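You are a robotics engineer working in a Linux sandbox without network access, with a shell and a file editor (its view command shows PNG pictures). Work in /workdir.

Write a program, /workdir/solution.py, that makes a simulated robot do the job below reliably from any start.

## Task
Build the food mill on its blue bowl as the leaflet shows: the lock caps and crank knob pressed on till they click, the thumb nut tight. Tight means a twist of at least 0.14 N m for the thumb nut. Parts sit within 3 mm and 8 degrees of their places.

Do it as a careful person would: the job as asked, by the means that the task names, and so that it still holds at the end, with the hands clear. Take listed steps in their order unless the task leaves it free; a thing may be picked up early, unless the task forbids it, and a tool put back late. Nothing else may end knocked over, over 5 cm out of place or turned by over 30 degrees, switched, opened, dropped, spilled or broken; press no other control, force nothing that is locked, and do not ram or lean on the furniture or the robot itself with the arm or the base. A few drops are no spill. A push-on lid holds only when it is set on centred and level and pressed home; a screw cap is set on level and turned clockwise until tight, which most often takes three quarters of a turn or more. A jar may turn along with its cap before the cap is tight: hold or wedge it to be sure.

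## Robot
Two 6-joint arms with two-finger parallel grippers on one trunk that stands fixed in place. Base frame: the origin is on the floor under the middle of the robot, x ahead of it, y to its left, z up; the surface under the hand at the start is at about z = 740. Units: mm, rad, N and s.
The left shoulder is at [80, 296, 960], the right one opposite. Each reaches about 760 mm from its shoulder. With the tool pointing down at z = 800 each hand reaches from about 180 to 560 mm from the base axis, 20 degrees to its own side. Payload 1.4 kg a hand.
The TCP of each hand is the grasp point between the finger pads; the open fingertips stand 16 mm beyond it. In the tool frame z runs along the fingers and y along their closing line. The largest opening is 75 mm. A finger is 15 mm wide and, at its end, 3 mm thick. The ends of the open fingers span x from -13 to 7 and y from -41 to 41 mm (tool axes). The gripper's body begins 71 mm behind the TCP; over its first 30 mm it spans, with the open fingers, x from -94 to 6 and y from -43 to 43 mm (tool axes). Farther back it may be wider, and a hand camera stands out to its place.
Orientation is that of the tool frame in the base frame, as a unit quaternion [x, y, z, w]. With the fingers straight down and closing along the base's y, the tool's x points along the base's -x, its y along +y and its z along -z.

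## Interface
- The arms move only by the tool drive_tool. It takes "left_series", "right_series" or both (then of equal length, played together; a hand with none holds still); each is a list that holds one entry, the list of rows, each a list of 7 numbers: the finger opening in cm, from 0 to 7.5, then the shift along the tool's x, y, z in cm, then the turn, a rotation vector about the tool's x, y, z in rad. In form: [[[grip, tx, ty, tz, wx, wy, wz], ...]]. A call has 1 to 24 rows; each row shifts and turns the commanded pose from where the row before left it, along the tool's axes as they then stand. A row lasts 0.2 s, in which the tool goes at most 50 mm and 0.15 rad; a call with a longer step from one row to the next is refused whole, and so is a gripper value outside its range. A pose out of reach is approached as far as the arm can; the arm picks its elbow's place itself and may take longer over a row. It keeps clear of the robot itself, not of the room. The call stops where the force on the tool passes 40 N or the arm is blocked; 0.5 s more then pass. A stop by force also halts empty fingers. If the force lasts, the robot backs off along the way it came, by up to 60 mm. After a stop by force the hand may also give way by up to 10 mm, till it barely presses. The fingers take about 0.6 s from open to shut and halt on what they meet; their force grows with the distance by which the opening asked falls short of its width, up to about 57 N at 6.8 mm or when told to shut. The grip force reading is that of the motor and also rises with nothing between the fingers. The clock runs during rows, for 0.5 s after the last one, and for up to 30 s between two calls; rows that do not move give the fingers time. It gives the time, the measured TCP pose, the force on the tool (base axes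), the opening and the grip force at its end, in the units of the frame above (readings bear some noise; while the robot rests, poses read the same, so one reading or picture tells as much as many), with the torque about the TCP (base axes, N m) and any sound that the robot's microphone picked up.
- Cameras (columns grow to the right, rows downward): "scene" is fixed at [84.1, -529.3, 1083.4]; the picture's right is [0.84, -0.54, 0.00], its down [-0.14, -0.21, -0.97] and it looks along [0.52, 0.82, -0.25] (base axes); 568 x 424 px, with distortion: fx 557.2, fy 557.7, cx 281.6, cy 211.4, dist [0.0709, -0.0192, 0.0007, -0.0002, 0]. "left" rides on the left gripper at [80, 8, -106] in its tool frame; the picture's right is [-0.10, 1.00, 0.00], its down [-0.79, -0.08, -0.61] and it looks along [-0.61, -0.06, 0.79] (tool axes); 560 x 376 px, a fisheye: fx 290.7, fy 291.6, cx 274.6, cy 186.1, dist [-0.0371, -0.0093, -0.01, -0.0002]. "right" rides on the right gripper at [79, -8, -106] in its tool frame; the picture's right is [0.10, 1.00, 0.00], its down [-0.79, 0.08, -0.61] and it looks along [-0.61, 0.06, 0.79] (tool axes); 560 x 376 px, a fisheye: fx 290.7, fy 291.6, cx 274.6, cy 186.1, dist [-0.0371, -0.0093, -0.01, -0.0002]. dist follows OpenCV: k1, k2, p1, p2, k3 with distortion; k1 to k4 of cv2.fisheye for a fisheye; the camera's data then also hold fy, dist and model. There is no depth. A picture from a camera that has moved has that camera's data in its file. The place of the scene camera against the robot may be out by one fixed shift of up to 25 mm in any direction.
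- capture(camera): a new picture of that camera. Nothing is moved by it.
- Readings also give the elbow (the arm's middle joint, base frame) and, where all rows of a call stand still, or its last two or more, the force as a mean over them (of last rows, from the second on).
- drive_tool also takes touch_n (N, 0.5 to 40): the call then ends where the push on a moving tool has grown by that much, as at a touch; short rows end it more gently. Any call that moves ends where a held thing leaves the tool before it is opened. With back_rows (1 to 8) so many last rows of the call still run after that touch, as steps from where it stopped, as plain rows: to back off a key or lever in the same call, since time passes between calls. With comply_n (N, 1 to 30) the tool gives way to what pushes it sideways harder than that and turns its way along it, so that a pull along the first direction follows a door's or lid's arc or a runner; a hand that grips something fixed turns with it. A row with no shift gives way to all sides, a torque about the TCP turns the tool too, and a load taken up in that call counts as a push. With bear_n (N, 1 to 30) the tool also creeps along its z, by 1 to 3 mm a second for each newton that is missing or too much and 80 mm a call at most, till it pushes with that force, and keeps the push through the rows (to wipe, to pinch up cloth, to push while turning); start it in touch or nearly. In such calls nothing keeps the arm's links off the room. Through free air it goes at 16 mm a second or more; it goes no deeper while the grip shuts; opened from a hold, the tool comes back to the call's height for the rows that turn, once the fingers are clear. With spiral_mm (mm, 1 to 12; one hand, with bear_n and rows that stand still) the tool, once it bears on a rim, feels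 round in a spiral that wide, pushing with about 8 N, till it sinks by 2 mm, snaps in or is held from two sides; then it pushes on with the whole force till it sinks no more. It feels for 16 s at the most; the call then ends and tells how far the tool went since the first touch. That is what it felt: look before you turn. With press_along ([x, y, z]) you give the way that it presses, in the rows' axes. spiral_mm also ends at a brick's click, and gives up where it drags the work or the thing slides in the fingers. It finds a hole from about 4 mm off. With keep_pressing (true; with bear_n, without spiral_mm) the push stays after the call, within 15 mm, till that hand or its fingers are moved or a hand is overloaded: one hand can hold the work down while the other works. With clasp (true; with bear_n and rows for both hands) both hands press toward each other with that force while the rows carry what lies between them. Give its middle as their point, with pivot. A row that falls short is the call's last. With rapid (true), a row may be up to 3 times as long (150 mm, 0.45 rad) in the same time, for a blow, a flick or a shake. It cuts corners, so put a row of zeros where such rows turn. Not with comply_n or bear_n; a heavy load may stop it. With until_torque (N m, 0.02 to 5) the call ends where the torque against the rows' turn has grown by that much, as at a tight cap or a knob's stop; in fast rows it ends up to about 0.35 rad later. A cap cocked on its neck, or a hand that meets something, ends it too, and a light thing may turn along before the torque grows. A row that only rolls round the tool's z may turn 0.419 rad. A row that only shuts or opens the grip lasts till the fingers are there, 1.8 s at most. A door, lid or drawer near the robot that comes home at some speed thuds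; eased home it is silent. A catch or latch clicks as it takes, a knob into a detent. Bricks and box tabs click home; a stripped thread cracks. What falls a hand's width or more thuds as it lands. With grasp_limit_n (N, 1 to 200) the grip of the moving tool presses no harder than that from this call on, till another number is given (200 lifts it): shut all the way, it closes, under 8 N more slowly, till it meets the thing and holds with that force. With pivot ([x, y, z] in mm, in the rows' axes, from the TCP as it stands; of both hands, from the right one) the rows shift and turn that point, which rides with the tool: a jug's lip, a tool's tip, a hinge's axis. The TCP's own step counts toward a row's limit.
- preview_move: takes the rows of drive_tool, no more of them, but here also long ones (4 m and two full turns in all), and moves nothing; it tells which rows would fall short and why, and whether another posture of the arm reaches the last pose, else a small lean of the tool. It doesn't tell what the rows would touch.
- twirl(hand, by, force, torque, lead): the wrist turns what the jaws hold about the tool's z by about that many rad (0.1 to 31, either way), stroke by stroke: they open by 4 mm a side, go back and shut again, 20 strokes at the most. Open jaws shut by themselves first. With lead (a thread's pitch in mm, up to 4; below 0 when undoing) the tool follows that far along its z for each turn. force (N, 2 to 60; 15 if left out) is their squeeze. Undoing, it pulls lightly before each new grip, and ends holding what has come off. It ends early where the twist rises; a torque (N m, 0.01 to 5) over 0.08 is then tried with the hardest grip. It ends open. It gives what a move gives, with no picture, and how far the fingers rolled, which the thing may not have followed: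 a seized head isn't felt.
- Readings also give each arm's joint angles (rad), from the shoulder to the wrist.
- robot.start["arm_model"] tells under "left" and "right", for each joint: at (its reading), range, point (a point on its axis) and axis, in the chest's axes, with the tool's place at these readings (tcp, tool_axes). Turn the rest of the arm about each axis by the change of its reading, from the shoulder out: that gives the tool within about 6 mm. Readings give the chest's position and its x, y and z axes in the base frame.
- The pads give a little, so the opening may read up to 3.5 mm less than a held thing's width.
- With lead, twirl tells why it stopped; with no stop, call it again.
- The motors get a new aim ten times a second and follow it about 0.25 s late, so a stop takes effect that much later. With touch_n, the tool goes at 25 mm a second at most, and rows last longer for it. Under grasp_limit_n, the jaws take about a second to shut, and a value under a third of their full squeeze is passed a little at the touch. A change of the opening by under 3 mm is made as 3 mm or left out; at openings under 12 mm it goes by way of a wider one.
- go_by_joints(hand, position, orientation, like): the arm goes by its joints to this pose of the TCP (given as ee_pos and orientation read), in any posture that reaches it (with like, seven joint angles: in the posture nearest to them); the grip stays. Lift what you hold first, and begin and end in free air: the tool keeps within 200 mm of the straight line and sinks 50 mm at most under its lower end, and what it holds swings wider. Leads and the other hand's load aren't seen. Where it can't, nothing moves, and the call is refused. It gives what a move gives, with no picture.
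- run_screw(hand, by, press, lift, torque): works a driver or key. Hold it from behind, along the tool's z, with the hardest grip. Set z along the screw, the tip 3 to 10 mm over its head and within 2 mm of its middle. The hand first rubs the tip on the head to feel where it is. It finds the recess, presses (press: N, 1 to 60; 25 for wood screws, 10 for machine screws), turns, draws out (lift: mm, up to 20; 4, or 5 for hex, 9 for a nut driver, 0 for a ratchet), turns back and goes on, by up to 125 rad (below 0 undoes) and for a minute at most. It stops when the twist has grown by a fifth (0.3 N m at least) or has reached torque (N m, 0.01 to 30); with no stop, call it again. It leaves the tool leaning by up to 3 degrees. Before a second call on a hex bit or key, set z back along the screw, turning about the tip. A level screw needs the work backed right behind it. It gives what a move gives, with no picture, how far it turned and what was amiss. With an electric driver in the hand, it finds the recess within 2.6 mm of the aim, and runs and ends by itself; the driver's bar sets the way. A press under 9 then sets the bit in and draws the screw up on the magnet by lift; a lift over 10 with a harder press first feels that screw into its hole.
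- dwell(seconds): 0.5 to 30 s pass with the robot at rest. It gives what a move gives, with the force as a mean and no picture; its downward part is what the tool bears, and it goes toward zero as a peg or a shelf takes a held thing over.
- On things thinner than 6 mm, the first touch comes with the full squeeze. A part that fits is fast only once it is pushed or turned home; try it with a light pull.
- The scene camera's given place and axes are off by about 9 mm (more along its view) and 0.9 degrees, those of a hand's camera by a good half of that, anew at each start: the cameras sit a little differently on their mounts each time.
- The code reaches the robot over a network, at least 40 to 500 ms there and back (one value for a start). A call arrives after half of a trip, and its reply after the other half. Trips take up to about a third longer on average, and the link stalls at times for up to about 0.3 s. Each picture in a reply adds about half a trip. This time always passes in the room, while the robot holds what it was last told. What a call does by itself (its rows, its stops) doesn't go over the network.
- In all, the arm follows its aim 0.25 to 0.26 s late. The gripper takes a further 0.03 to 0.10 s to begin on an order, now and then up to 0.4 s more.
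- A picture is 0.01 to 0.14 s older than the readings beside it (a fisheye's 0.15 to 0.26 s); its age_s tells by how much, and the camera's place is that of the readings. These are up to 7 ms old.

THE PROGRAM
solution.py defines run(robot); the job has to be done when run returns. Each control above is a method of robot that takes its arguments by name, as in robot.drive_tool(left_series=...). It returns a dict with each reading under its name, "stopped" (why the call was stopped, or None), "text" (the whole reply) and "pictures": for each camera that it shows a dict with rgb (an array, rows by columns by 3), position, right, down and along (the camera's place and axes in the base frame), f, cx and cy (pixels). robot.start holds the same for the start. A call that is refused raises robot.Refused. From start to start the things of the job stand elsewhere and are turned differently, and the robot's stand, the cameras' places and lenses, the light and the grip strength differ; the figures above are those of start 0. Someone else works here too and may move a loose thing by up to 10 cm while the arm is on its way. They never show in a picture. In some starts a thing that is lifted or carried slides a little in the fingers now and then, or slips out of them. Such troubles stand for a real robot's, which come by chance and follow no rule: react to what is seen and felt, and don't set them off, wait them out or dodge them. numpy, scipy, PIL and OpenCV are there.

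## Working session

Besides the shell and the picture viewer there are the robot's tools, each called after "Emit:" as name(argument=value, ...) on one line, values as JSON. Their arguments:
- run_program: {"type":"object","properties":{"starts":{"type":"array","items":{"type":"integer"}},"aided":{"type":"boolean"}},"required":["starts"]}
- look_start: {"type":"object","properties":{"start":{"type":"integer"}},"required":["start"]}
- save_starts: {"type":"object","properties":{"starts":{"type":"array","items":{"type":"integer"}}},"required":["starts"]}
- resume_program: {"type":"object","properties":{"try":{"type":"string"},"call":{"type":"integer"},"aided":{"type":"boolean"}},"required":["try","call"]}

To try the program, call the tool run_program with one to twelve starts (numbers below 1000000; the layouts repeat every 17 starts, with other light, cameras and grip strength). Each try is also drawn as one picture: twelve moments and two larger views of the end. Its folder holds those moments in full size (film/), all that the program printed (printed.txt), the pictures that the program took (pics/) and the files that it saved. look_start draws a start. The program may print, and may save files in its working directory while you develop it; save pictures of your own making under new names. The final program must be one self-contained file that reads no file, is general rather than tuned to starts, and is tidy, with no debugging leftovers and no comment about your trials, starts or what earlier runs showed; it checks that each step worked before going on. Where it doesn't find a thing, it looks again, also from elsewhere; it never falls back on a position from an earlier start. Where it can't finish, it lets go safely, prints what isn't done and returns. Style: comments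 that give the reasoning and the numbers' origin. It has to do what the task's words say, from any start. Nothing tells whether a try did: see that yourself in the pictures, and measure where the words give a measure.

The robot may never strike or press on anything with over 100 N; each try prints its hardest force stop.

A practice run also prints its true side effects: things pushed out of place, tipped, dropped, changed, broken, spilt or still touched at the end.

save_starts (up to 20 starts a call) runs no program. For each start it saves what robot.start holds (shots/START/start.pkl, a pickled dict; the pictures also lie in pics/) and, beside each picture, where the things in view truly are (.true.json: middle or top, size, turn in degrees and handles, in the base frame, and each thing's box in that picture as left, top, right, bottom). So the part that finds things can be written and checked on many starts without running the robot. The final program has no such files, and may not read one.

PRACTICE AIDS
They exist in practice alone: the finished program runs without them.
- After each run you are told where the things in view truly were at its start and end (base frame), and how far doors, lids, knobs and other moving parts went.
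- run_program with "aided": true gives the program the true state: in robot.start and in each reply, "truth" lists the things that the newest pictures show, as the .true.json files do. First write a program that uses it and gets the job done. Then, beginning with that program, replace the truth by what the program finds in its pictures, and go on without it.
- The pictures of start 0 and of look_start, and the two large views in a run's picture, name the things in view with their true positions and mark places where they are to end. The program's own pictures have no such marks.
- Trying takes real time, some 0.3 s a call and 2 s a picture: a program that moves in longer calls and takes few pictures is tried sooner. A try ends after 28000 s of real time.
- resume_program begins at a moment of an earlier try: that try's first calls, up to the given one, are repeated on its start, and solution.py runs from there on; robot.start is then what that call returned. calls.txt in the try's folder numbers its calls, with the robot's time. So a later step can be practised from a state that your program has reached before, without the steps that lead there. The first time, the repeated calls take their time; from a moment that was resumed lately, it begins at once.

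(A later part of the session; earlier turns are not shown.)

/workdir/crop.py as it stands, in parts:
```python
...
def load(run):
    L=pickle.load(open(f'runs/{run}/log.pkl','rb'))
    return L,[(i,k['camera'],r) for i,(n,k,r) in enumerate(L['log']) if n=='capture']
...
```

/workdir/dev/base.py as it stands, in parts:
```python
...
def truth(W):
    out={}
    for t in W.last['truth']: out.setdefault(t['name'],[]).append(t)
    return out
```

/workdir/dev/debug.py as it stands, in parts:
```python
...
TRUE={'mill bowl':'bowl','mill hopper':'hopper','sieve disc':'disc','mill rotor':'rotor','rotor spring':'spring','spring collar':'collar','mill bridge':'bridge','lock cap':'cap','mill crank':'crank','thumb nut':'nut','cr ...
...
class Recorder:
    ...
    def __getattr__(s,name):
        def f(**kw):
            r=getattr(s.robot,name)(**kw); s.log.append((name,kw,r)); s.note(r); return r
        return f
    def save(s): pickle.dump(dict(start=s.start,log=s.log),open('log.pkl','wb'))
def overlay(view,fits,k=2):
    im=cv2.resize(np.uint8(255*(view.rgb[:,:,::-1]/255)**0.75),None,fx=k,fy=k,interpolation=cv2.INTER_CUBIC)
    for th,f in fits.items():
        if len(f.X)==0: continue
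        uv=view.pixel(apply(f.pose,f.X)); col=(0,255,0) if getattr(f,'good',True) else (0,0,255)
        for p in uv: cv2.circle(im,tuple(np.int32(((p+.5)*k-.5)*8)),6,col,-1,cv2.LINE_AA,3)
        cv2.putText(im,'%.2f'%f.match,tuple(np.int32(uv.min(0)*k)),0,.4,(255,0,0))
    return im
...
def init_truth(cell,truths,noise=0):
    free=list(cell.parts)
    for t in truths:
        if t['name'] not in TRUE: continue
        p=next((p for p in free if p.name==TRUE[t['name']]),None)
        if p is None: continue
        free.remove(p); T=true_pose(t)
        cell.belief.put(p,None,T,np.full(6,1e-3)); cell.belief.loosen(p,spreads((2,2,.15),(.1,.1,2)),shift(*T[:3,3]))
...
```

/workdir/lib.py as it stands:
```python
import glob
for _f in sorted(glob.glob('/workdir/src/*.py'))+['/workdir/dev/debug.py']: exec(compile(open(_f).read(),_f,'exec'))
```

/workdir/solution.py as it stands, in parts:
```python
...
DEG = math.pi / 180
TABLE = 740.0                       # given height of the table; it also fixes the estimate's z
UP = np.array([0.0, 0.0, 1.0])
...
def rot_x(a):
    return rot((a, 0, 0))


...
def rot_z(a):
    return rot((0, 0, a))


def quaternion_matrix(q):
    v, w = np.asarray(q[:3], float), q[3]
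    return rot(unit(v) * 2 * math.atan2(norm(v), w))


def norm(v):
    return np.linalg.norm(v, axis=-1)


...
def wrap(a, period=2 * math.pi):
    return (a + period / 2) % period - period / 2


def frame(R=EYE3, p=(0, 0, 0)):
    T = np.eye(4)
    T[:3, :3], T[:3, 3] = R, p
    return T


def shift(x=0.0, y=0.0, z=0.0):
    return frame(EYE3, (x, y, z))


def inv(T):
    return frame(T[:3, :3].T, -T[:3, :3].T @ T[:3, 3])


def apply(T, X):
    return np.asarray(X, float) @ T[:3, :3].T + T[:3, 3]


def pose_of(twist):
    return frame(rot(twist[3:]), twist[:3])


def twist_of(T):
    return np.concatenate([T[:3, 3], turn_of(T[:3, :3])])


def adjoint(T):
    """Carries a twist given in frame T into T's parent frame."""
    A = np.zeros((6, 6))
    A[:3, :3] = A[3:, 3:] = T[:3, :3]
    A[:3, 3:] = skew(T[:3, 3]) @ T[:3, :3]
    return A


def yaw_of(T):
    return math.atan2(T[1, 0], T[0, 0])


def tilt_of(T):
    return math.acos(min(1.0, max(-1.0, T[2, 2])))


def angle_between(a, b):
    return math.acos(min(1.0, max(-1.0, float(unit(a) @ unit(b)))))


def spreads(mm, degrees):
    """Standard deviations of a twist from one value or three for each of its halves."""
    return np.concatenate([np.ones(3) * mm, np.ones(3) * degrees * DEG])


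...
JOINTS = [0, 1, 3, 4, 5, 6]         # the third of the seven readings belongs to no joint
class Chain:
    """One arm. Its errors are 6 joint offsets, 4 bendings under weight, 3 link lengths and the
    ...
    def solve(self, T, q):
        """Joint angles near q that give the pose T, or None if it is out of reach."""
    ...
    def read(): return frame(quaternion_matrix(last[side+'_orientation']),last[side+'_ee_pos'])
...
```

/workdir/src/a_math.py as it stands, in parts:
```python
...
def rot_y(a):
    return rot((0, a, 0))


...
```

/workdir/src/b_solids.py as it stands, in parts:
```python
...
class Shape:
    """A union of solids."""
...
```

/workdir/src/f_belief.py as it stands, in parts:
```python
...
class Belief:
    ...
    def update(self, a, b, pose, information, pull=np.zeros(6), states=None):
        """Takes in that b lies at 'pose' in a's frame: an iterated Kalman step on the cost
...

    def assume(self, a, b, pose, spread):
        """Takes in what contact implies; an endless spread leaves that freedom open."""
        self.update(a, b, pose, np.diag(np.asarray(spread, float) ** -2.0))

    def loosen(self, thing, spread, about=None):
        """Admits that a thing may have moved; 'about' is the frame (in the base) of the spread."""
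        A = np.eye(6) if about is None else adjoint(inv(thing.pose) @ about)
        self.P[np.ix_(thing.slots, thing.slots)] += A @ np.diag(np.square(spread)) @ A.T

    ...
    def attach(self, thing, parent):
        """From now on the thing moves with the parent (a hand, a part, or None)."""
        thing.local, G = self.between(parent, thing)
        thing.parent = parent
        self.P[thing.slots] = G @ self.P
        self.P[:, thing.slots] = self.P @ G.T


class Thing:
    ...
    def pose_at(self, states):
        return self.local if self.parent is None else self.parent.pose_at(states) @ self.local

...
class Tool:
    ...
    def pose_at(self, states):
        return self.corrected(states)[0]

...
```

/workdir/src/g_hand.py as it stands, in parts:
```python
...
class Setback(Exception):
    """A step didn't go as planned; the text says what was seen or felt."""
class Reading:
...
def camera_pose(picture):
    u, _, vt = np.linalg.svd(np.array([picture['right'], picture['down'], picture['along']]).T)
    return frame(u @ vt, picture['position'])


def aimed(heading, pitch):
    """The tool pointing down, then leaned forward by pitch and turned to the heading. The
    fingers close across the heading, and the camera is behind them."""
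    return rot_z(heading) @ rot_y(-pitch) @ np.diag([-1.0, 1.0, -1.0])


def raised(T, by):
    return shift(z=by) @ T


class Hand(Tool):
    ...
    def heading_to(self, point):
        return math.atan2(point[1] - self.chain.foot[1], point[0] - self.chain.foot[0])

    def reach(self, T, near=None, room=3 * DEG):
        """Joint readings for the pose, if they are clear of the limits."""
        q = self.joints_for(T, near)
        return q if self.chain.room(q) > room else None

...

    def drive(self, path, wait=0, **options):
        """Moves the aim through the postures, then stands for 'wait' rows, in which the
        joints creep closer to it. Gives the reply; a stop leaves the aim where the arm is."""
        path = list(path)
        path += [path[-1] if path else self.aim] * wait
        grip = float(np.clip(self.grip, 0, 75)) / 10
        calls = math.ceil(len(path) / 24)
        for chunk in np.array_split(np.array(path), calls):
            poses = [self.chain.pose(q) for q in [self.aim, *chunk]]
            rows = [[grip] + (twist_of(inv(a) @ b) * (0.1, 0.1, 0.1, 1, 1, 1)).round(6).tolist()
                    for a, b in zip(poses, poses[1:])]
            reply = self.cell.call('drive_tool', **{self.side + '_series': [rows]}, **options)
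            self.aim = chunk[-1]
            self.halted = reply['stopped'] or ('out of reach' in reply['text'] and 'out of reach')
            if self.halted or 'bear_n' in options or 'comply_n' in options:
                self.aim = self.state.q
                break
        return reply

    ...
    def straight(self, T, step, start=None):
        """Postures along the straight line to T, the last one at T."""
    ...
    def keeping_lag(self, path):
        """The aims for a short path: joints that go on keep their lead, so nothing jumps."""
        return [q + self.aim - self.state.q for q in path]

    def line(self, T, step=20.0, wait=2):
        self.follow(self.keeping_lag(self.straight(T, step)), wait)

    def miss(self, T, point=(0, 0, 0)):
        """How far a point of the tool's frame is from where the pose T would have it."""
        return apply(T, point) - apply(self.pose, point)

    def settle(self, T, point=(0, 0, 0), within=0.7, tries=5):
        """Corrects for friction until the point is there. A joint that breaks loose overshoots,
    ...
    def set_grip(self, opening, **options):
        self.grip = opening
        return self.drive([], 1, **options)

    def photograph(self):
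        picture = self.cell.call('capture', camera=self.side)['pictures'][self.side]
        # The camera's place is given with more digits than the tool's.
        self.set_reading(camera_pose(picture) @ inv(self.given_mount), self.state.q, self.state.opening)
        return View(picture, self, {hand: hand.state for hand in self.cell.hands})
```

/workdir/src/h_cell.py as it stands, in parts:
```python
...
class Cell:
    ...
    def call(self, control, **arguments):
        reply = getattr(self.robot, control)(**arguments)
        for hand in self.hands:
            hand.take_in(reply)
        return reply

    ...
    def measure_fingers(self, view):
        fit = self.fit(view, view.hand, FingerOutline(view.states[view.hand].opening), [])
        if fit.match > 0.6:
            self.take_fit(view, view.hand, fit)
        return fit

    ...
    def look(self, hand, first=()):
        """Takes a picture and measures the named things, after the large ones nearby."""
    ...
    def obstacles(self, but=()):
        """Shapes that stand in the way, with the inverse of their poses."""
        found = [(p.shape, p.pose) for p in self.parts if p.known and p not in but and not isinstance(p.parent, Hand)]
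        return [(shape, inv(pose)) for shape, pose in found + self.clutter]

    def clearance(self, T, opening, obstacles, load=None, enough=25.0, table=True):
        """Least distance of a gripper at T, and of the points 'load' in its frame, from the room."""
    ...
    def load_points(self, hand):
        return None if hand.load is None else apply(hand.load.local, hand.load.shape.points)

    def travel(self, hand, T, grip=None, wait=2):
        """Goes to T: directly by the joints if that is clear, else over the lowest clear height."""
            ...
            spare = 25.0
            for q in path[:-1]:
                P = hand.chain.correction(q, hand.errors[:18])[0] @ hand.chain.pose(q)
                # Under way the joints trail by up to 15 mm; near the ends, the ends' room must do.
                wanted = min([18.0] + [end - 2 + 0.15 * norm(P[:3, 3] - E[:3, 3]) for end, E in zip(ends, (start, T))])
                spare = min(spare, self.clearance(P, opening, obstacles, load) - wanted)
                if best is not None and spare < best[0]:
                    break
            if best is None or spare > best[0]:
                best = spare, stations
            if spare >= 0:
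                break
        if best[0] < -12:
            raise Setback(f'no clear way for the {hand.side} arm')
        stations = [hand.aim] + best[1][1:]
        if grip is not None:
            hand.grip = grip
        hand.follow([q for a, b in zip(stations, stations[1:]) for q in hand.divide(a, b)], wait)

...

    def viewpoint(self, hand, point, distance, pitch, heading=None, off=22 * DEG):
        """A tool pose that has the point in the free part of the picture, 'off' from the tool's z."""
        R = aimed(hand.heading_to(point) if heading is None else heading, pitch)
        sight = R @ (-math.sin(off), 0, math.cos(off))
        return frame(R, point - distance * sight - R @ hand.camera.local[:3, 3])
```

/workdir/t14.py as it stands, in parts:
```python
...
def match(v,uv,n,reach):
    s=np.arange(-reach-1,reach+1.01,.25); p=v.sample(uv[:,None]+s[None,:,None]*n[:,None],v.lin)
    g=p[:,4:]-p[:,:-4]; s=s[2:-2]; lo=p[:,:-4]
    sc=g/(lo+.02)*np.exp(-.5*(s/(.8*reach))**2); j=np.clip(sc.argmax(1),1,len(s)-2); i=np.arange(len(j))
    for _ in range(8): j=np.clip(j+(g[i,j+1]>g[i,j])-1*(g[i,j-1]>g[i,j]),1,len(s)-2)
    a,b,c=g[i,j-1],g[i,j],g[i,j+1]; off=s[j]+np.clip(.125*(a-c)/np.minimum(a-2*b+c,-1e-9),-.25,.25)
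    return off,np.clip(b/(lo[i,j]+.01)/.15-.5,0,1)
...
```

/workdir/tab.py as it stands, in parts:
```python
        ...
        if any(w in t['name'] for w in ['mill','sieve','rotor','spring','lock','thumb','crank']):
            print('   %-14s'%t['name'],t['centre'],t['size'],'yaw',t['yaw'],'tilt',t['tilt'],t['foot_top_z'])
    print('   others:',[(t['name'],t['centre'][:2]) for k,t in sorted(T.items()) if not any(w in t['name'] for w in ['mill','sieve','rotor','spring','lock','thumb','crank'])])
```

View /workdir/v/a.png

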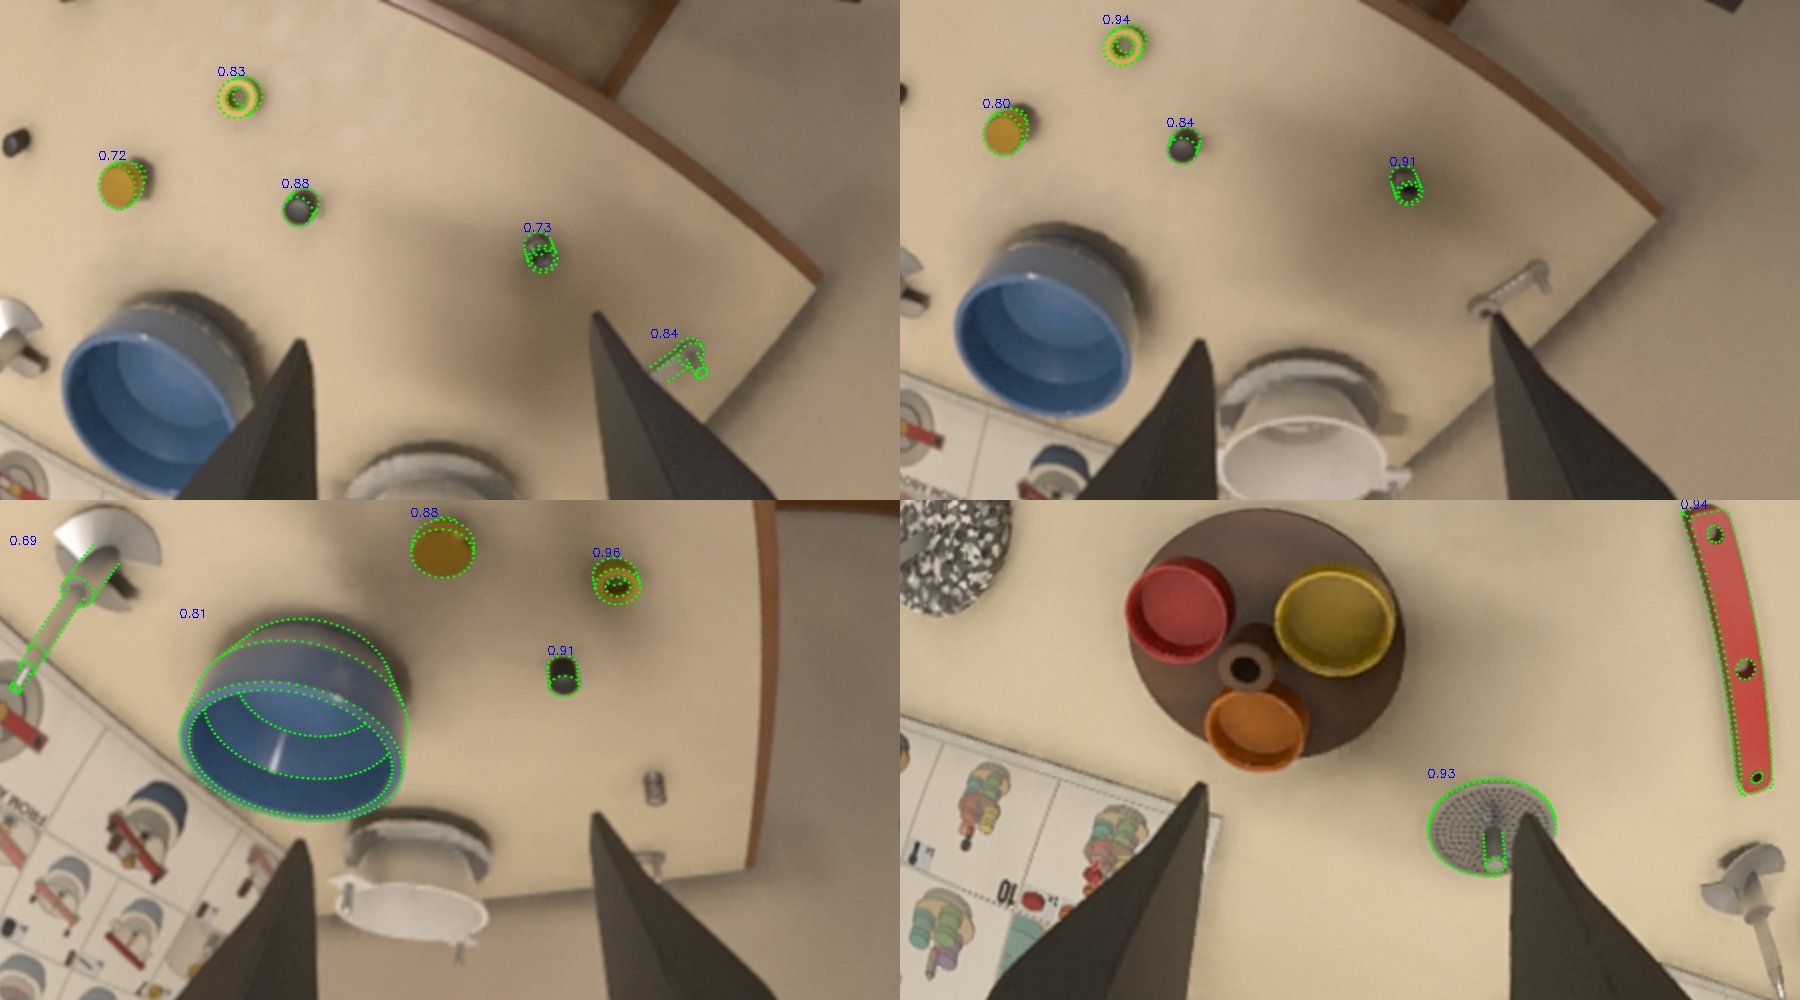

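```bash
cd /workdir && python - <<'E'
s=open('src/f_belief.py').read()
old=s[s.index("    def assume("):s.index("    def loosen(")]
new='''    def assume(self, a, b, pose, spread, about=np.eye(4)):
        """Takes in what contact implies. The spread is given in the frame 'about' (within b's);
        an endless one leaves that freedom open."""
        A = adjoint(inv(about)) / np.asarray(spread, float)[:, None]
        self.update(a, b, pose, A.T @ A)

'''
open('src/f_belief.py','w').write(s.replace(old,new))
E
cat > src/j_carry.py <<'E'
# ----------------------------------------------------------------------------------------------
# Taking a part up and putting it down.
# ----------------------------------------------------------------------------------------------

FREE = math.inf
ROUND = [i * 15 * DEG for i in range(24)]
# The turns about its axis that leave a part the same for the fingers.
TURNS = {'hopper': [0, math.pi], 'bridge': [0, math.pi], 'crank': [0]}
# Width between the fingers, height of the fingertips over the foot, and top of the gripped wall.
PINCH = {'disc': (11, 11, 28), 'rotor': (11, 52, 77), 'spring': (15, 7, 20), 'collar': (22, 2, 10),
         'bridge': (22, 2, 10), 'cap': (16.5, 5, 16.5), 'crank': (22.5, 2, 10), 'nut': (26.5, 11, 21.5)}


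class Hold:
    """A way to hold a part: the tool's pose in the part's frame."""

    def __init__(self, tool, width, cost, way_in=UP):
        self.tool, self.width, self.cost, self.way_in = tool, width, cost, way_in

    def turned(self, turn):
        R = rot_z(turn)
        return Hold(frame(R) @ self.tool, self.width, self.cost, R @ self.way_in)

    def at(self, pose, back=0.0):
        """The tool's pose for a part's pose, drawn back along the way in."""
        return pose @ shift(*self.way_in * back) @ self.tool


def pinch(pitch, tips, top):
    """The tool's pose for gripping an upright wall on the z axis. The fingers' lowest corner is
    at the height 'tips', and the middle of the pads meets the middle of the wall they cover."""
    R = aimed(0, pitch)
    z = tips - min((R @ (x, 0, 16))[2] for x in (FINGER_FRONT, FINGER_SECTIONS[0][1]))
    covered = min(top - tips, 24)
    pad = R @ (-0.15 * covered, 0, 16 - covered / 2)
    return frame(R, (-pad[0], 0, z))


def holds_for(name):
    # Leaned by 22 degrees, a finger is symmetric about the vertical and needs the least room.
    pitches = [(p * DEG, abs(p - 22) / 8) for p in (22, 30, 12, 38, 46, 0)]
    if name == 'hopper':
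        # By the wall, which leans out by 21 degrees and is 57 mm from the axis 14 mm under the rim.
        found = []
        for bearing, side, (pitch, cost) in itertools.product(range(45, 136, 15), (1, -1), pitches[:4]):
            wall = frame(rot_z((bearing - 90 * side) * DEG)) @ frame(rot_x(-side * 21 * DEG), (0, side * 55.7, 55))
            found.append(Hold(wall @ pinch(pitch, -12, 14), 3.5, cost + abs(bearing - 90) / 45, wall[:3, 2]))
        return found
    width, tips, top = PINCH[name]
    bearings = (0, 20, -20, 180, 160, 200) if name == 'crank' else (0,)
    return [Hold(frame(rot_z(b * DEG)) @ pinch(pitch, tips, top), width, cost + abs(wrap(b, 180)) / 20)
            for pitch, cost in pitches for b in bearings]


class Porter:
    """Plans holds and carries them out."""

    def __init__(self, cell):
        self.cell, self.belief = cell, cell.belief

    # ---- planning

    def strain(self, hand, hold, pose, obstacles, spare, back):
        """How awkward it is to hold a part at that pose with the fingers 'spare' mm open, and to
        come or go by 'back' mm; endless if it can't be done."""
        T = hold.at(pose)
        q = hand.reach(T)
        if q is None:
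            return FREE
        room = min(hand.chain.room(q), hand.chain.room(hand.reach(hold.at(pose, back), q)))
        if room < 0:
            return FREE
        gap = min(self.cell.clearance(hold.at(pose, b), hold.width + spare, obstacles, enough=12, table=False)
                  for b in (0, 12, 30))
        if gap < 1.5:
            return FREE
        return 0.5 * (12 - gap) + 0.4 * max(0, 12 - room / DEG) + abs(q[5]) + abs(q[4] - math.pi / 2)

    def easiest(self, hand, hold, name, poses, obstacles, spare, back):
        """The least strain over the poses and the part's turns: (strain, turned hold, pose)."""
        best = FREE, None, None
        for pose, turn in itertools.product(poses, TURNS.get(name, ROUND)):
            option = hold.turned(turn)
            T = option.at(pose)
            aside = abs(wrap(yaw_of(T @ frame(rot_z(math.pi / 2))) - math.pi / 2 - hand.heading_to(T[:3, 3])))
            if aside < 110 * DEG and aside < best[0]:
                strain = self.strain(hand, option, pose, obstacles, spare, back)
                if strain < best[0]:
                    best = strain, option, pose
        return best

    def plan(self, hand, part, start, goals, rise):
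        """The easiest way from the start pose to one of the goals: (cost, hold at the start,
        the part's pose at the goal for that same hold), or None."""
        others = self.cell.obstacles([part])
        best = None
        for hold in sorted(holds_for(part.name), key=lambda h: h.cost):
            if best and hold.cost > best[0]:
                break
            there, taken, _ = self.easiest(hand, hold, part.name, [start], others + [(part.shape, inv(start))], 20, 45)
            if there == FREE:
                continue
            here, given, goal = self.easiest(hand, hold, part.name, goals, others, 8, rise)
            if here < FREE and (best is None or hold.cost + there + here < best[0]):
                best = hold.cost + there + here, taken, given.at(goal) @ inv(taken.tool)
        return best

    def free_spots(self, part):
        """Places on the table that both arms reach, with room for the part and the fingers."""
        others = self.cell.obstacles([part])
        spots = []
        for x, y in itertools.product(range(320, 481, 20), range(-60, 181, 20)):
            column = np.array([(x, y, TABLE + z) for z in (3, 15, 30, 60)], float)
            gap = min(shape.clearance(apply(into, column), 150) for shape, into in others) - part.shape.spread
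            if gap > 12:
                spots.append((math.hypot(x - 390, y - 70) / 30 + max(0, 45 - gap) / 4, x, y))
        return [shift(x, y, TABLE) for _, x, y in sorted(spots)]

    # ---- doing

    def pick(self, hand, part, hold):
        cell = self.cell
        span = min(hold.width + 24, 75)
        cell.travel(hand, hold.at(part.pose, 45), max(span, 45))
        if not cell.look(hand, [part]).fits[part].good:
            raise Setback(f'the {part.name} is not where it was seen')
        hand.grip = span
        hand.line(hold.at(part.pose, 14))
        cell.look(hand, [part])
        hand.line(hold.at(part.pose, 1), step=8)
        hand.settle(hold.at(part.pose), (0, 0, 12), within=1.0)
        print('  pick miss', hand.miss(hold.at(part.pose)))
        hand.set_grip(0, grasp_limit_n=200)
        hand.drive([], 1)
        print('  opening', hand.state.opening, 'width', hold.width)
        self.belief.attach(part, hand)
        hand.load = part
        # The pads centre the part and square it up; along them it stays where it was.
        self.belief.loosen(part, spreads((0.4, 2, 0.4), (3, 1, 3)), hand.pose @ shift(z=10))
        self.belief.assume(hand, part, inv(hold.tool), spreads((FREE, 0.3, FREE), (1, FREE, 1)), hold.tool @ shift(z=10))
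        hand.line(raised(hand.pose, 35))
        self.belief.loosen(part, spreads(0.3, 1), hand.pose @ shift(z=10))
        before = part.local
        view = cell.look(hand, [part])
        print('  in hand', view.fits[part].match, view.fits[part].seen, twist_of(inv(before) @ part.local) / spreads(1, 1))

    def tool_for(self, hand, pose):
        """The tool's pose that gives the held part this pose."""
        return pose @ inv(hand.load.local)

    def release(self, hand, parent, spare=10, back=40):
        part = hand.load
        hand.aim = hand.state.q
        self.belief.attach(part, parent)
        hand.load = None
        hand.set_grip(hand.state.opening + spare)
        hand.drive([], 1)
        hand.line(raised(hand.pose, back))

    def set_down(self, hand, pose):
        part = hand.load
        self.cell.travel(hand, self.tool_for(hand, raised(pose, 30)))
        self.cell.look(hand, [part])
        hand.line(self.tool_for(hand, raised(pose, 5)))
        hand.settle(self.tool_for(hand, raised(pose, 4)), within=1.5)
        hand.drive(hand.keeping_lag(hand.straight(self.tool_for(hand, raised(pose, -1.5)), 3)), 1)
        print('  set down at', part.pose[:3, 3], tilt_of(part.pose) / DEG)
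        self.release(hand, None)
        self.belief.loosen(part, spreads(1.5, 2))
        self.belief.assume(None, part, pose, spreads((FREE, FREE, 0.15), (0.1, 0.1, FREE)))
        self.cell.look(hand, [part])

    def park(self, hand):
        side = 1 if hand is self.cell.left else -1
        self.cell.travel(hand, frame(aimed(0, 10 * DEG), (330, side * 310, 930)), wait=0)

    def fetch(self, part, goals, rise):
        """Gets the part into the left hand, held so that it can go to one of the goals."""
        left, right = self.cell.hands
        plan = self.plan(left, part, part.pose, goals, rise)
        if plan is None or plan[0] > 22:
            self.bring_near(part, goals, rise)
            plan = self.plan(left, part, part.pose, goals, rise)
        print(part.name, 'plan', round(plan[0], 1), 'pitch', math.acos(-plan[1].tool[2, 2]) / DEG)
        self.pick(left, part, plan[1])
        return plan[2]

    def bring_near(self, part, goals, rise):
        left, right = self.cell.hands
        for spot in self.free_spots(part)[:6]:
            yaws = ROUND[::2] if part.name in TURNS else [0]
            poses = [spot @ frame(rot_z(a)) @ shift(*-part.shape.middle[:2]) for a in yaws]
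            poses = [p for p in poses if (self.plan(left, part, p, goals, rise) or [FREE])[0] < 22]
            plans = [(self.plan(hand, part, part.pose, poses, 35), hand) for hand in (left, right)]
            plans = [p for p in plans if p[0]]
            if plans:
                (cost, hold, pose), hand = min(plans, key=lambda p: p[0][0])
                print(part.name, 'ferry', hand.side, round(cost, 1), 'pitch', math.acos(-hold.tool[2, 2]) / DEG, pose[:3, 3])
                if hand is right:
                    self.park(left)
                self.pick(hand, part, hold)
                self.set_down(hand, pose)
                if hand is right:
                    self.park(right)
                return
        raise Setback(f'neither arm can bring the {part.name} near')


E
cat >> dev/debug.py <<'E'
import os,sys,types
def film(cell):
    """keeps an overlay of every look"""
    if hasattr(Cell,'_m'): return
    Cell._m=Cell.measure; os.makedirs('ov',exist_ok=True)
    def measure(self,view,things):
        fits=Cell._m(self,view,things); n=len(self.robot.log)
        cv2.imwrite('ov/%04d_%s.jpg'%(n,view.hand.side),overlay(view,fits),[1,92]); return fits
    Cell.measure=measure
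def tell(cell,*names):
    for p in cell.parts:
        if p.name in names:
            c=apply(p.pose,p.shape.middle); ts=[t for t in cell.robot.newest if TRUE.get(t['name'])==p.name]
            t=min(ts,key=lambda t:norm(t['centre']-c)) if ts else None
            print('   [%d]'%len(cell.robot.log),p.name,'est',c,'yaw %.1f tilt %.1f foot %.1f'%(yaw_of(p.pose)/DEG,tilt_of(p.pose)/DEG,p.pose[2,3]),'| true',t and (t['centre'],t['yaw'],t['tilt'],t['foot_top_z']))
def dump_cell(cell):
    ix=lambda n: None if n is None else cell.belief.nodes.index(n)
    d=dict(P=cell.belief.P,start=cell.robot.start0,n=cell.robot.base+len(cell.robot.log),nodes=[],clutter=cell.clutter and [],wall=cell.wall)
    for n in cell.belief.nodes:
        if isinstance(n,Hand): d['nodes'].append(dict(errors=n.errors,slack_at=n.slack_at,aim=n.aim,grip=n.grip,load=ix(n.load),state=(n.state.read,n.state.q,n.state.opening)))
        else: d['nodes'].append(dict(local=n.local,parent=ix(n.parent),known=n.known))
    return d
def checkpoint(cell,name):
    d=dump_cell(cell); pickle.dump(d,open('ck_%s.pkl'%name,'wb')); print('CHECKPOINT',name,'call',d['n'])
def begin(robot,ck=None):
    rec=Recorder(robot); rec.start0=robot.start; rec.base=0
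    if ck:
        d=pickle.load(open(ck,'rb')); rec.start=rec.start0=d['start']; rec.base=d['n']
    cell=Cell(rec); film(cell)
    if ck:
        cell.belief.P=d['P']; N=cell.belief.nodes; cell.wall=d['wall']
        for n,e in zip(N,d['nodes']):
            for k,v in e.items():
                if k in('load','parent'): v=None if v is None else N[v]
                if k=='state': v=Reading(*v)
                setattr(n,k,v)
    return cell
def aided_survey(cell):
    for hand,sg in zip(cell.hands,(1,-1)):
        for x,y,g in ((380,330,75),(560,330,35),(520,100,75),(360,100,35)) if sg>0 else ((380,-150,75),(580,-120,35),(520,60,75),(380,60,35)):
            cell.travel(hand,cell.viewpoint(hand,np.array([x,y,TABLE]),300,(12 if x>450 else -5)*DEG),g)
            cell.views=getattr(cell,'views',[])+[hand.photograph()]
        Porter(cell).park(hand)
    init_truth(cell,list(cell.robot.truth.values()))
    for v in cell.views:
        cell.measure_fingers(v); eye=v.hand.camera.pose_at(v.states)
        th=[p for p in cell.parts if p.known and angle_between(p.pose[:3,3]-eye[:3,3],eye[:3,2])<50*DEG and norm(p.pose[:3,3]-eye[:3,3])<420]
        th.sort(key=lambda p:-p.shape.radius/norm(p.pose[:3,3]-eye[:3,3])); cell.measure(v,th)
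    for t in cell.robot.truth.values():
        if t['name'] not in TRUE and 'leaflet' not in t['name']: cell.clutter.append((Shape(rod(max(t['size'][:2])/2,0,t['size'][2])),shift(*t['centre'][:2],TABLE)))
    cell.wall=max(p.pose[1,3]+p.shape.spread for p in cell.parts)+45
E
cat > mk.sh <<'E'
#!/bin/bash
# development build: library + debug helpers + an experiment
cat /workdir/src/*.py /workdir/dev/debug.py /workdir/dev/$1.py > /workdir/solution.py && python -c "import ast;ast.parse(open('/workdir/solution.py').read())"
E
chmod +x mk.sh
cat > dev/x2.py <<'E'
def lower(P,hand,goal,heights,name):
    cell=P.cell; part=hand.load
    for h in heights:
        T=P.tool_for(hand,raised(goal(),h))
        r=hand.drive(hand.keeping_lag(hand.straight(T,4)),2)
        print('  lower',h,'miss',apply(inv(goal()),part.pose[:3,3]),'F',hand.force,'lag',hand.chain.pose(hand.aim)[:3,3]-hand.state.read[:3,3],r['stopped'],r.get('sound'))
def run(robot):
    cell=begin(robot); P=Porter(cell); L,R=cell.hands
    try:
        print(os.path.exists('/workdir/lib.py'),os.getcwd())
        aided_survey(cell); checkpoint(cell,'survey')
        bowl,hop,disc=[cell.part(n) for n in('bowl','hopper','disc')]
        hd=L.heading_to(bowl.pose[:3,3])
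        goals=[frame(rot_z(hd+a*DEG),bowl.pose[:3,3]+48*UP) for a in (0,15,-15)]
        goal=P.fetch(hop,goals,45); tell(cell,'hopper')
        rel=inv(bowl.pose)@goal; G=lambda: bowl.pose@rel
        cell.travel(L,P.tool_for(L,raised(G(),40))); cell.look(L,[bowl,hop]); tell(cell,'hopper','bowl')
        cell.travel(R,cell.viewpoint(R,G()[:3,3]+35*UP,230,62*DEG),75); cell.look(R,[bowl,hop]); tell(cell,'hopper','bowl')
        L.line(P.tool_for(L,raised(G(),10))); cell.look(L,[bowl,hop]); L.settle(P.tool_for(L,raised(G(),10)),L.load.local[:3,3]); cell.look(R,[bowl,hop]); tell(cell,'hopper','bowl')
        lower(P,L,G,(6,2,-1,-4),'hopper')
        P.release(L,bowl,16); cell.belief.loosen(hop,spreads(1.5,1.5)); cell.look(L,[bowl,hop]); cell.look(R,[bowl,hop]); tell(cell,'hopper','bowl')
        P.park(R); checkpoint(cell,'hopper')
        goal=P.fetch(disc,[hop.pose@shift(z=3)],90); tell(cell,'disc')
        rel=inv(hop.pose)@goal; G=lambda: hop.pose@rel
        cell.travel(L,P.tool_for(L,raised(G(),85))); cell.look(L,[hop,disc]); tell(cell,'hopper','disc')
        L.line(P.tool_for(L,raised(G(),20))); cell.look(L,[hop,disc]); L.settle(P.tool_for(L,raised(G(),16)),L.load.local[:3,3])
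        lower(P,L,G,(10,5,1,-2,-5),'disc')
        P.release(L,hop,10,70); cell.belief.loosen(disc,spreads(1.5,1.5)); cell.look(L,[hop,disc]); tell(cell,'hopper','disc','bowl')
        checkpoint(cell,'disc')
    finally: cell.robot.save()
E
./mk.sh x2
```

```text
(no output)
```

Emit:
run_program(starts=[0], aided=true)

```text
start 0: the program crashed; ended at 8 s after 7 calls; force stops 0; side effects: none; picture: runs/009_start0/film.png
truly, at the start (base frame, mm): mill bowl middle [525.0, 252.0, 771.0], turned -91.0 degrees; mill hopper middle [553.0, 457.0, 786.0], turned -79.0 degrees; sieve disc middle [614.0, -77.0, 754.0], turned -123.0 degrees; mill rotor middle [570.0, 109.0, 790.0], turned -51.0 degrees; rotor spring middle [348.0, 419.0, 750.0], turned 7.0 degrees; spring collar middle [342.0, 238.0, 745.0], turned -31.0 degrees; mill bridge middle [449.0, -15.0, 745.0], turned 49.0 degrees; mill crank middle [382.0, 536.0, 753.0], turned 162.0 degrees; lock cap middle [413.0, 94.0, 748.0], turned 126.0 degrees; lock cap middle [384.0, 294.0, 748.0], turned 119.0 degrees; thumb nut middle [409.0, 190.0, 751.0], turned 179.0 degrees; crank knob middle [300.0, 105.0, 751.0], turned -149.0 degrees; red tin lid middle [324.0, -165.0, 746.0], turned -91.0 degrees; annatto tin middle [409.0, -166.0, 764.0], turned -91.0 degrees; orange tin lid middle [322.0, -245.0, 746.0], turned -91.0 degrees; thyme tin middle [407.0, -246.0, 764.0], turned -91.0 degrees
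truly, at the end (base frame, mm): mill bowl middle [525.0, 252.0, 771.0], turned -91.0 degrees; mill hopper middle [553.0, 457.0, 786.0], turned -79.0 degrees; sieve disc middle [614.0, -77.0, 754.0], turned -123.0 degrees; mill rotor middle [570.0, 109.0, 790.0], turned -51.0 degrees; rotor spring middle [348.0, 419.0, 750.0], turned 7.0 degrees; spring collar middle [342.0, 238.0, 745.0], turned -31.0 degrees; mill bridge middle [449.0, -15.0, 745.0], turned 49.0 degrees; mill crank middle [382.0, 536.0, 753.0], turned 162.0 degrees; lock cap middle [413.0, 94.0, 748.0], turned 126.0 degrees; lock cap middle [384.0, 294.0, 748.0], turned 119.0 degrees; thumb nut middle [409.0, 190.0, 751.0], turned 179.0 degrees; crank knob middle [300.0, 105.0, 751.0], turned -149.0 degrees; red tin lid middle [324.0, -165.0, 746.0], turned -91.0 degrees; annatto tin middle [409.0, -166.0, 764.0], turned -91.0 degrees; orange tin lid middle [322.0, -245.0, 746.0], turned -91.0 degrees; thyme tin middle [407.0, -246.0, 764.0], turned -91.0 degrees
True /workdir/runs/009_start0
Traceback (most recent call last):
  File "solution.py", line 1415, in run
    aided_survey(cell); checkpoint(cell,'survey')
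    ~~~~~~~~~~~~^^^^^^
  File "solution.py", line 1394, in aided_survey
    cell.travel(hand,cell.viewpoint(hand,np.array([x,y,TABLE]),300,(12 if x>450 else -5)*DEG),g)
    ~~~~~~~~~~~^^^^^^^^^^^^^^^^^^^^^^^^^^^^^^^^^^^^^^^^^^^^^^^^^^^^^^^^^^^^^^^^^^^^^^^^^^^^^^^^^
  File "solution.py", line 1077, in travel
    hand.follow([q for a, b in zip(stations, stations[1:]) for q in hand.divide(a, b)], wait)
    ~~~~~~~~~~~^^^^^^^^^^^^^^^^^^^^^^^^^^^^^^^^^^^^^^^^^^^^^^^^^^^^^^^^^^^^^^^^^^^^^^^^^^^^^^
  File "solution.py", line 898, in follow
    raise Setback(f'the {self.side} arm was stopped: {self.halted}')
<run_path>.Setback: the left arm was stopped: out of reach
```

```bash
cd /workdir && wc -l src/*.py; cat > lg.py <<'E'
import pickle,sys,re
L=pickle.load(open(f'/workdir/runs/{sys.argv[1]}/log.pkl','rb'))['log']
a=int(sys.argv[2]); b=int(sys.argv[3]) if len(sys.argv)>3 else None
for i,(n,k,r) in list(enumerate(L))[a:b]:
    if n=='capture': print(i,n,k['camera']); continue
    side='right' if 'right_series' in k or k.get('hand')=='right' else 'left'
    rows=k.get(side+'_series',[[]])[0]
    extra=[l for l in r['text'].split('\n') if not re.match(r'(left_|right_|chest|clock|left joints|right joints)',l)]
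    print(i,n,side,len(rows),{x:y for x,y in k.items() if 'series' not in x},r.get('clock'),r.get(side+'_ee_pos'),'F',r.get(side+'_mean force',r.get(side+'_wrist_force')),'o',r.get(side+'_opening'),r.get(side+'_grip_force'),extra or '')
E
python lg.py 009_start0 -4
```

```text
  119 src/a_math.py
  171 src/b_solids.py
   91 src/c_parts.py
  183 src/d_sight.py
   86 src/e_kin.py
  149 src/f_belief.py
  150 src/g_hand.py
  145 src/h_cell.py
  208 src/j_carry.py
 1302 total
3 capture left
4 drive_tool left 8 {} 6.7 [452.5, 119.3, 902.3] F [-3.39, 0.75, -0.59] o 75.0 0.0 
5 capture left
6 drive_tool left 6 {} 8.3 [395.4, 106.2, 903.8] F [0.8, -0.4, -1.5] o 35.0 0.1 ['left hand out of reach, approached as far as the arm can: row 3 (row 3: the arm would meet the other arm; short by 26.0 mm and 0.07 rad)']
```

```bash
cd /workdir && python - <<'E'
s=open('src/g_hand.py').read()
old=s[s.index("        grip = float(np.clip(self.grip"):s.index("            self.aim = chunk[-1]")]
new='''        for chunk in np.array_split(np.array(path), math.ceil(len(path) / 24)):
            reply = self.cell.call('drive_tool', **self.series(chunk), **options)
'''
s=s.replace(old,new)
s=s.replace('''    def drive(self, path''','''    def series(self, path):
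        grip = float(np.clip(self.grip, 0, 75)) / 10
        poses = [self.chain.pose(q) for q in [self.aim, *path]]
        return {self.side + '_series': [[[grip] + (twist_of(inv(a) @ b) * (0.1, 0.1, 0.1, 1, 1, 1)).round(6).tolist()
                                         for a, b in zip(poses, poses[1:])]]}

    def allowed(self, path):
        """Whether the robot finds the path clear of its own stand and other arm."""
        some = path[::-math.ceil(len(path) / 24)][::-1]
        return 'every row' in self.cell.robot.preview_move(**self.series(some))['text']

    def drive(self, path''')
open('src/g_hand.py','w').write(s)
s=open('src/h_cell.py').read()
s=s.replace('''            if best is None or spare > best[0]:
                best = spare, stations
            if spare >= 0:
                break
        if best[0] < -12:''','''            if (best is None or spare > best[0]) and hand.allowed(path):
                best = spare, stations
                if spare >= 0:
                    break
        if best is None or best[0] < -12:''')
open('src/h_cell.py','w').write(s)
s=open('dev/debug.py').read()
s=s.replace('''def aided_survey(cell):
''','''def aided_survey(cell):
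    Porter(cell).park(cell.right)
''').replace("r=getattr(s.robot,name)(**kw); s.log.append","r=getattr(s.robot,name)(**kw)\n            if name=='preview_move':\n                s.previews=getattr(s,'previews',0)+1\n                if 'every row' not in r['text']: print('   preview:',r['text'][:300])\n                return r\n            s.log.append")
open('dev/debug.py','w').write(s)
E
./mk.sh x2
```

```text
(no output)
```

Emit:
run_program(starts=[0], aided=true)

```text
start 0: the program crashed; ended at 0 s after 1 calls; force stops 0; side effects: none; picture: runs/010_start0/film.png
truly, at the start (base frame, mm): mill bowl middle [525.0, 252.0, 771.0], turned -91.0 degrees; mill hopper middle [553.0, 457.0, 786.0], turned -79.0 degrees; sieve disc middle [614.0, -77.0, 754.0], turned -123.0 degrees; mill rotor middle [570.0, 109.0, 790.0], turned -51.0 degrees; rotor spring middle [348.0, 419.0, 750.0], turned 7.0 degrees; spring collar middle [342.0, 238.0, 745.0], turned -31.0 degrees; mill bridge middle [449.0, -15.0, 745.0], turned 49.0 degrees; mill crank middle [382.0, 536.0, 753.0], turned 162.0 degrees; lock cap middle [413.0, 94.0, 748.0], turned 126.0 degrees; lock cap middle [384.0, 294.0, 748.0], turned 119.0 degrees; thumb nut middle [409.0, 190.0, 751.0], turned 179.0 degrees; crank knob middle [300.0, 105.0, 751.0], turned -149.0 degrees; red tin lid middle [324.0, -165.0, 746.0], turned -91.0 degrees; annatto tin middle [409.0, -166.0, 764.0], turned -91.0 degrees; orange tin lid middle [322.0, -245.0, 746.0], turned -91.0 degrees; thyme tin middle [407.0, -246.0, 764.0], turned -91.0 degrees
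truly, at the end (base frame, mm): mill bowl middle [525.0, 252.0, 771.0], turned -91.0 degrees; mill hopper middle [553.0, 457.0, 786.0], turned -79.0 degrees; sieve disc middle [614.0, -77.0, 754.0], turned -123.0 degrees; mill rotor middle [570.0, 109.0, 790.0], turned -51.0 degrees; rotor spring middle [348.0, 419.0, 750.0], turned 7.0 degrees; spring collar middle [342.0, 238.0, 745.0], turned -31.0 degrees; mill bridge middle [449.0, -15.0, 745.0], turned 49.0 degrees; mill crank middle [382.0, 536.0, 753.0], turned 162.0 degrees; lock cap middle [413.0, 94.0, 748.0], turned 126.0 degrees; lock cap middle [384.0, 294.0, 748.0], turned 119.0 degrees; thumb nut middle [409.0, 190.0, 751.0], turned 179.0 degrees; crank knob middle [300.0, 105.0, 751.0], turned -149.0 degrees; red tin lid middle [324.0, -165.0, 746.0], turned -91.0 degrees; annatto tin middle [409.0, -166.0, 764.0], turned -91.0 degrees; orange tin lid middle [322.0, -245.0, 746.0], turned -91.0 degrees; thyme tin middle [407.0, -246.0, 764.0], turned -91.0 degrees
True /workdir/runs/010_start0
Traceback (most recent call last):
  File "solution.py", line 1427, in run
    aided_survey(cell); checkpoint(cell,'survey')
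    ~~~~~~~~~~~~^^^^^^
  File "solution.py", line 1403, in aided_survey
    Porter(cell).park(cell.right)
    ~~~~~~~~~~~~~~~~~^^^^^^^^^^^^
  File "solution.py", line 1275, in park
    self.cell.travel(hand, frame(aimed(0, 10 * DEG), (330, side * 310, 930)), wait=0)
    ~~~~~~~~~~~~~~~~^^^^^^^^^^^^^^^^^^^^^^^^^^^^^^^^^^^^^^^^^^^^^^^^^^^^^^^^^^^^^^^^^
  File "solution.py", line 1074, in travel
    if (best is None or spare > best[0]) and hand.allowed(path):
                                             ~~~~~~~~~~~~^^^^^^
  File "solution.py", line 884, in allowed
    return 'every row' in self.cell.robot.preview_move(**self.series(some))['text']
                          ~~~~~~~~~~~~~~~~~~~~~~~~~~~~^^^^^^^^^^^^^^^^^^^^^
  File "solution.py", line 1326, in f
    s.previews=getattr(s,'previews',0)+1
               ~~~~~~~~~~~~~~~~~~~~~~~^~
TypeError: unsupported operand type(s) for +: 'function' and 'int'
```

```bash
cd /workdir && sed -i "/s.previews=getattr/d" dev/debug.py && cat > mock.py <<'E'
# kinematic stand-in: perfect tracking, no contact, vision always agrees
import sys,json,os,traceback
src=open('/workdir/solution.py').read(); exec(compile(src,'solution.py','exec'))
from scipy.spatial.transform import Rotation as Rot
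def layout(s):
    import glob
    T={}
    for f in glob.glob(f'/workdir/shots/{s}/pics/*.true.json'):
        for t in json.load(open(f))['things']: T[(t['name'],tuple(t['centre']))]=t
    if os.path.exists(f'/workdir/layouts/{s}.json'):
        for t in json.load(open(f'/workdir/layouts/{s}.json')): T[(t['name'],tuple(t['centre']))]=t
    return list(T.values())
class Fake:
    class Refused(Exception): pass
    def __init__(s,n):
        s.start=pickle.load(open(f'/workdir/shots/{n}/start.pkl','rb')); s.start['truth']=layout(n); s.last={k:v for k,v in s.start.items() if k not in('pictures','arm_model')}; s.K={};s.T={};s.q={};s.M={}
        for side in('left','right'):
            s.K[side]=Chain(s.start['arm_model'][side],np.array(s.start['chest position'])); s.T[side]=frame(quaternion_matrix(s.start[side+'_orientation']),s.start[side+'_ee_pos'])
            s.q[side]=np.array(s.start[side+'_joint angles'])[JOINTS]; s.M[side]=inv(s.T[side])@camera_pose(s.start['pictures'][side])
    def preview_move(s,**k): return dict(text='every row')
    def drive_tool(s,**k):
        for side in('left','right'):
            rows=k.get(side+'_series',[[]])[0]; assert len(rows)<=24
            for r in rows:
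                assert 0<=r[0]<=7.5 and norm(r[1:4])<5 and norm(r[4:])<.15,r
                s.T[side]=s.T[side]@pose_of(np.array(r[1:])*(10,10,10,1,1,1)); s.q[side]=s.K[side].solve(s.T[side],s.q[side]); assert s.K[side].room(s.q[side])>-0.02
                s.last[side+'_opening']=r[0]*10
            s.last.update({side+'_ee_pos':s.T[side][:3,3],side+'_orientation':Rot.from_matrix(s.T[side][:3,:3]).as_quat(),side+'_joint angles':np.insert(s.q[side],2,0)})
        return dict(s.last,stopped=None,text='')
    def capture(s,camera):
        C=s.T[camera]@s.M[camera]; return dict(pictures={camera:dict(s.start['pictures'][camera],right=C[:3,0],down=C[:3,1],along=C[:3,2],position=C[:3,3])})
class F: good=True; match=1.; seen=1.; X=[]
Cell.measure=lambda self,view,things:{t:F for t in things}
Cell.measure_fingers=lambda s,v:F
film=lambda c:None
if __name__=='__main__':
    os.makedirs('/tmp/mock',exist_ok=True); os.chdir('/tmp/mock')
    for n in sys.argv[1:]:
        t0=time.time(); print('=== layout',n)
        try: run(Fake(int(n)))
        except Exception: traceback.print_exc(limit=-3)
        print('cpu %.0f s'%(time.time()-t0))
E
./mk.sh x2; python mock.py 0 2>&1 | cut -c1-170 | tail -40
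```

```text
Traceback (most recent call last):
  File "solution.py", line 1426, in run
  File "solution.py", line 1405, in aided_survey
  File "solution.py", line 1056, in travel
Setback: a pose is out of the right arm's reach
=== layout 0
True /tmp/mock
cpu 0 s
```

```bash
cd /workdir && python - <<'E'
s=open('src/h_cell.py').read()
s=s[:s.index("    def viewpoint(")]+'''    def go_see(self, hand, point, distance, pitch, grip=None, heading=None):
        """Brings the point into the free part of the picture, 22 degrees off the tool's z, with
        the tool leaned as near to 'pitch' as reach and room allow."""
        heading = hand.heading_to(point) if heading is None else heading
        obstacles, load = self.obstacles(), self.load_points(hand)
        options = itertools.product((0, 8, -8, 16, 24, 32, 40, 50), (0, 15, -15, 30, -30), (0, 40, 80))
        for lean, aside, farther in sorted(options, key=lambda o: abs(o[0]) + 0.8 * abs(o[1]) + 0.4 * o[2]):
            R = aimed(heading + aside * DEG, pitch + lean * DEG)
            sight = R @ rot_y(-22 * DEG) @ UP
            T = frame(R, point - (distance + farther) * sight - R @ hand.camera.local[:3, 3])
            q = hand.reach(T)
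            if q is not None and self.clearance(T, grip or hand.grip, obstacles, load) > 20 and hand.allowed([q]):
                return self.travel(hand, T, grip)
        raise Setback(f'the {hand.side} arm finds no place to look from')


'''
open('src/h_cell.py','w').write(s)
s=open('dev/debug.py').read()
s=s.replace("cell.travel(hand,cell.viewpoint(hand,np.array([x,y,TABLE]),300,(12 if x>450 else -5)*DEG),g)","cell.go_see(hand,np.array([x,y,TABLE]),300,(12 if x>450 else -5)*DEG,g)")
open('dev/debug.py','w').write(s)
s=open('dev/x2.py').read()
s=s.replace("cell.travel(R,cell.viewpoint(R,G()[:3,3]+35*UP,230,62*DEG),75)","cell.go_see(R,G()[:3,3]+35*UP,260,55*DEG,75)")
open('dev/x2.py','w').write(s)
E
./mk.sh x2; python mock.py 0 2>&1 | cut -c1-170 | grep -v lower | tail -40
```

```text
=== layout 0
True /tmp/mock
CHECKPOINT survey call 19
hopper plan 4.3 pitch 30.048631911459502
  pick miss [ 0.36 -0.03 -0.93]
  opening 0.0 width 3.5
  in hand 1.0 1.0 [0. 0. 0. 0. 0. 0.]
   [28] hopper est [553. 457. 821.] yaw -79.0 tilt 0.0 foot 775.0 | true ([553.0, 457.0, 786.0], -79.0, 0, [740.0, 833.0])
   [30] bowl est [525. 252. 771.] yaw -91.0 tilt 0.0 foot 740.0 | true ([525.0, 252.0, 771.0], -91.0, 0, [740.0, 802.0])
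   [30] hopper est [525. 252. 874.] yaw -170.9 tilt 0.0 foot 828.0 | true ([553.0, 457.0, 786.0], -79.0, 0, [740.0, 833.0])
   [32] bowl est [525. 252. 771.] yaw -91.0 tilt 0.0 foot 740.0 | true ([525.0, 252.0, 771.0], -91.0, 0, [740.0, 802.0])
   [32] hopper est [525. 252. 874.] yaw -170.9 tilt 0.0 foot 828.0 | true ([553.0, 457.0, 786.0], -79.0, 0, [740.0, 833.0])
   [35] bowl est [525. 252. 771.] yaw -91.0 tilt 0.0 foot 740.0 | true ([525.0, 252.0, 771.0], -91.0, 0, [740.0, 802.0])
   [35] hopper est [525. 252. 844.] yaw -170.9 tilt 0.0 foot 798.0 | true ([553.0, 457.0, 786.0], -79.0, 0, [740.0, 833.0])
   [44] bowl est [525. 252. 771.] yaw -91.0 tilt 0.0 foot 740.0 | true ([525.0, 252.0, 771.0], -91.0, 0, [740.0, 802.0])
   [44] hopper est [525. 252. 830.] yaw -170.9 tilt 0.0 foot 784.0 | true ([553.0, 457.0, 786.0], -79.0, 0, [740.0, 833.0])
CHECKPOINT hopper call 45
disc ferry right 2.7 pitch 29.99999999999999 [340.  20. 740.]
  pick miss [-0. -0. -1.]
  opening 0.0 width 11
  in hand 1.0 1.0 [0. 0. 0. 0. 0. 0.]
  set down at [340.    19.99 738.5 ] 0.00014654844953892497
disc plan 1.5 pitch 21.999999999999996
  pick miss [-0.  0. -1.]
  opening 0.0 width 11
  in hand 1.0 1.0 [0. 0. 0. 0. 0. 0.]
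   [73] disc est [340.22  20.   789.25] yaw -105.0 tilt 0.0 foot 775.0 | true ([614.0, -77.0, 754.0], -123.0, 0, [740.0, 769.0])
   [75] hopper est [525. 252. 830.] yaw -170.9 tilt 0.0 foot 784.0 | true ([553.0, 457.0, 786.0], -79.0, 0, [740.0, 833.0])
   [75] disc est [525.   252.   886.25] yaw -65.9 tilt 0.0 foot 872.0 | true ([614.0, -77.0, 754.0], -123.0, 0, [740.0, 769.0])
   [88] bowl est [525. 252. 771.] yaw -91.0 tilt 0.0 foot 740.0 | true ([525.0, 252.0, 771.0], -91.0, 0, [740.0, 802.0])
   [88] hopper est [525. 252. 830.] yaw -170.9 tilt 0.0 foot 784.0 | true ([553.0, 457.0, 786.0], -79.0, 0, [740.0, 833.0])
   [88] disc est [525.   252.   796.25] yaw -65.9 tilt 0.0 foot 782.0 | true ([614.0, -77.0, 754.0], -123.0, 0, [740.0, 769.0])
CHECKPOINT disc call 88
cpu 4 s
```

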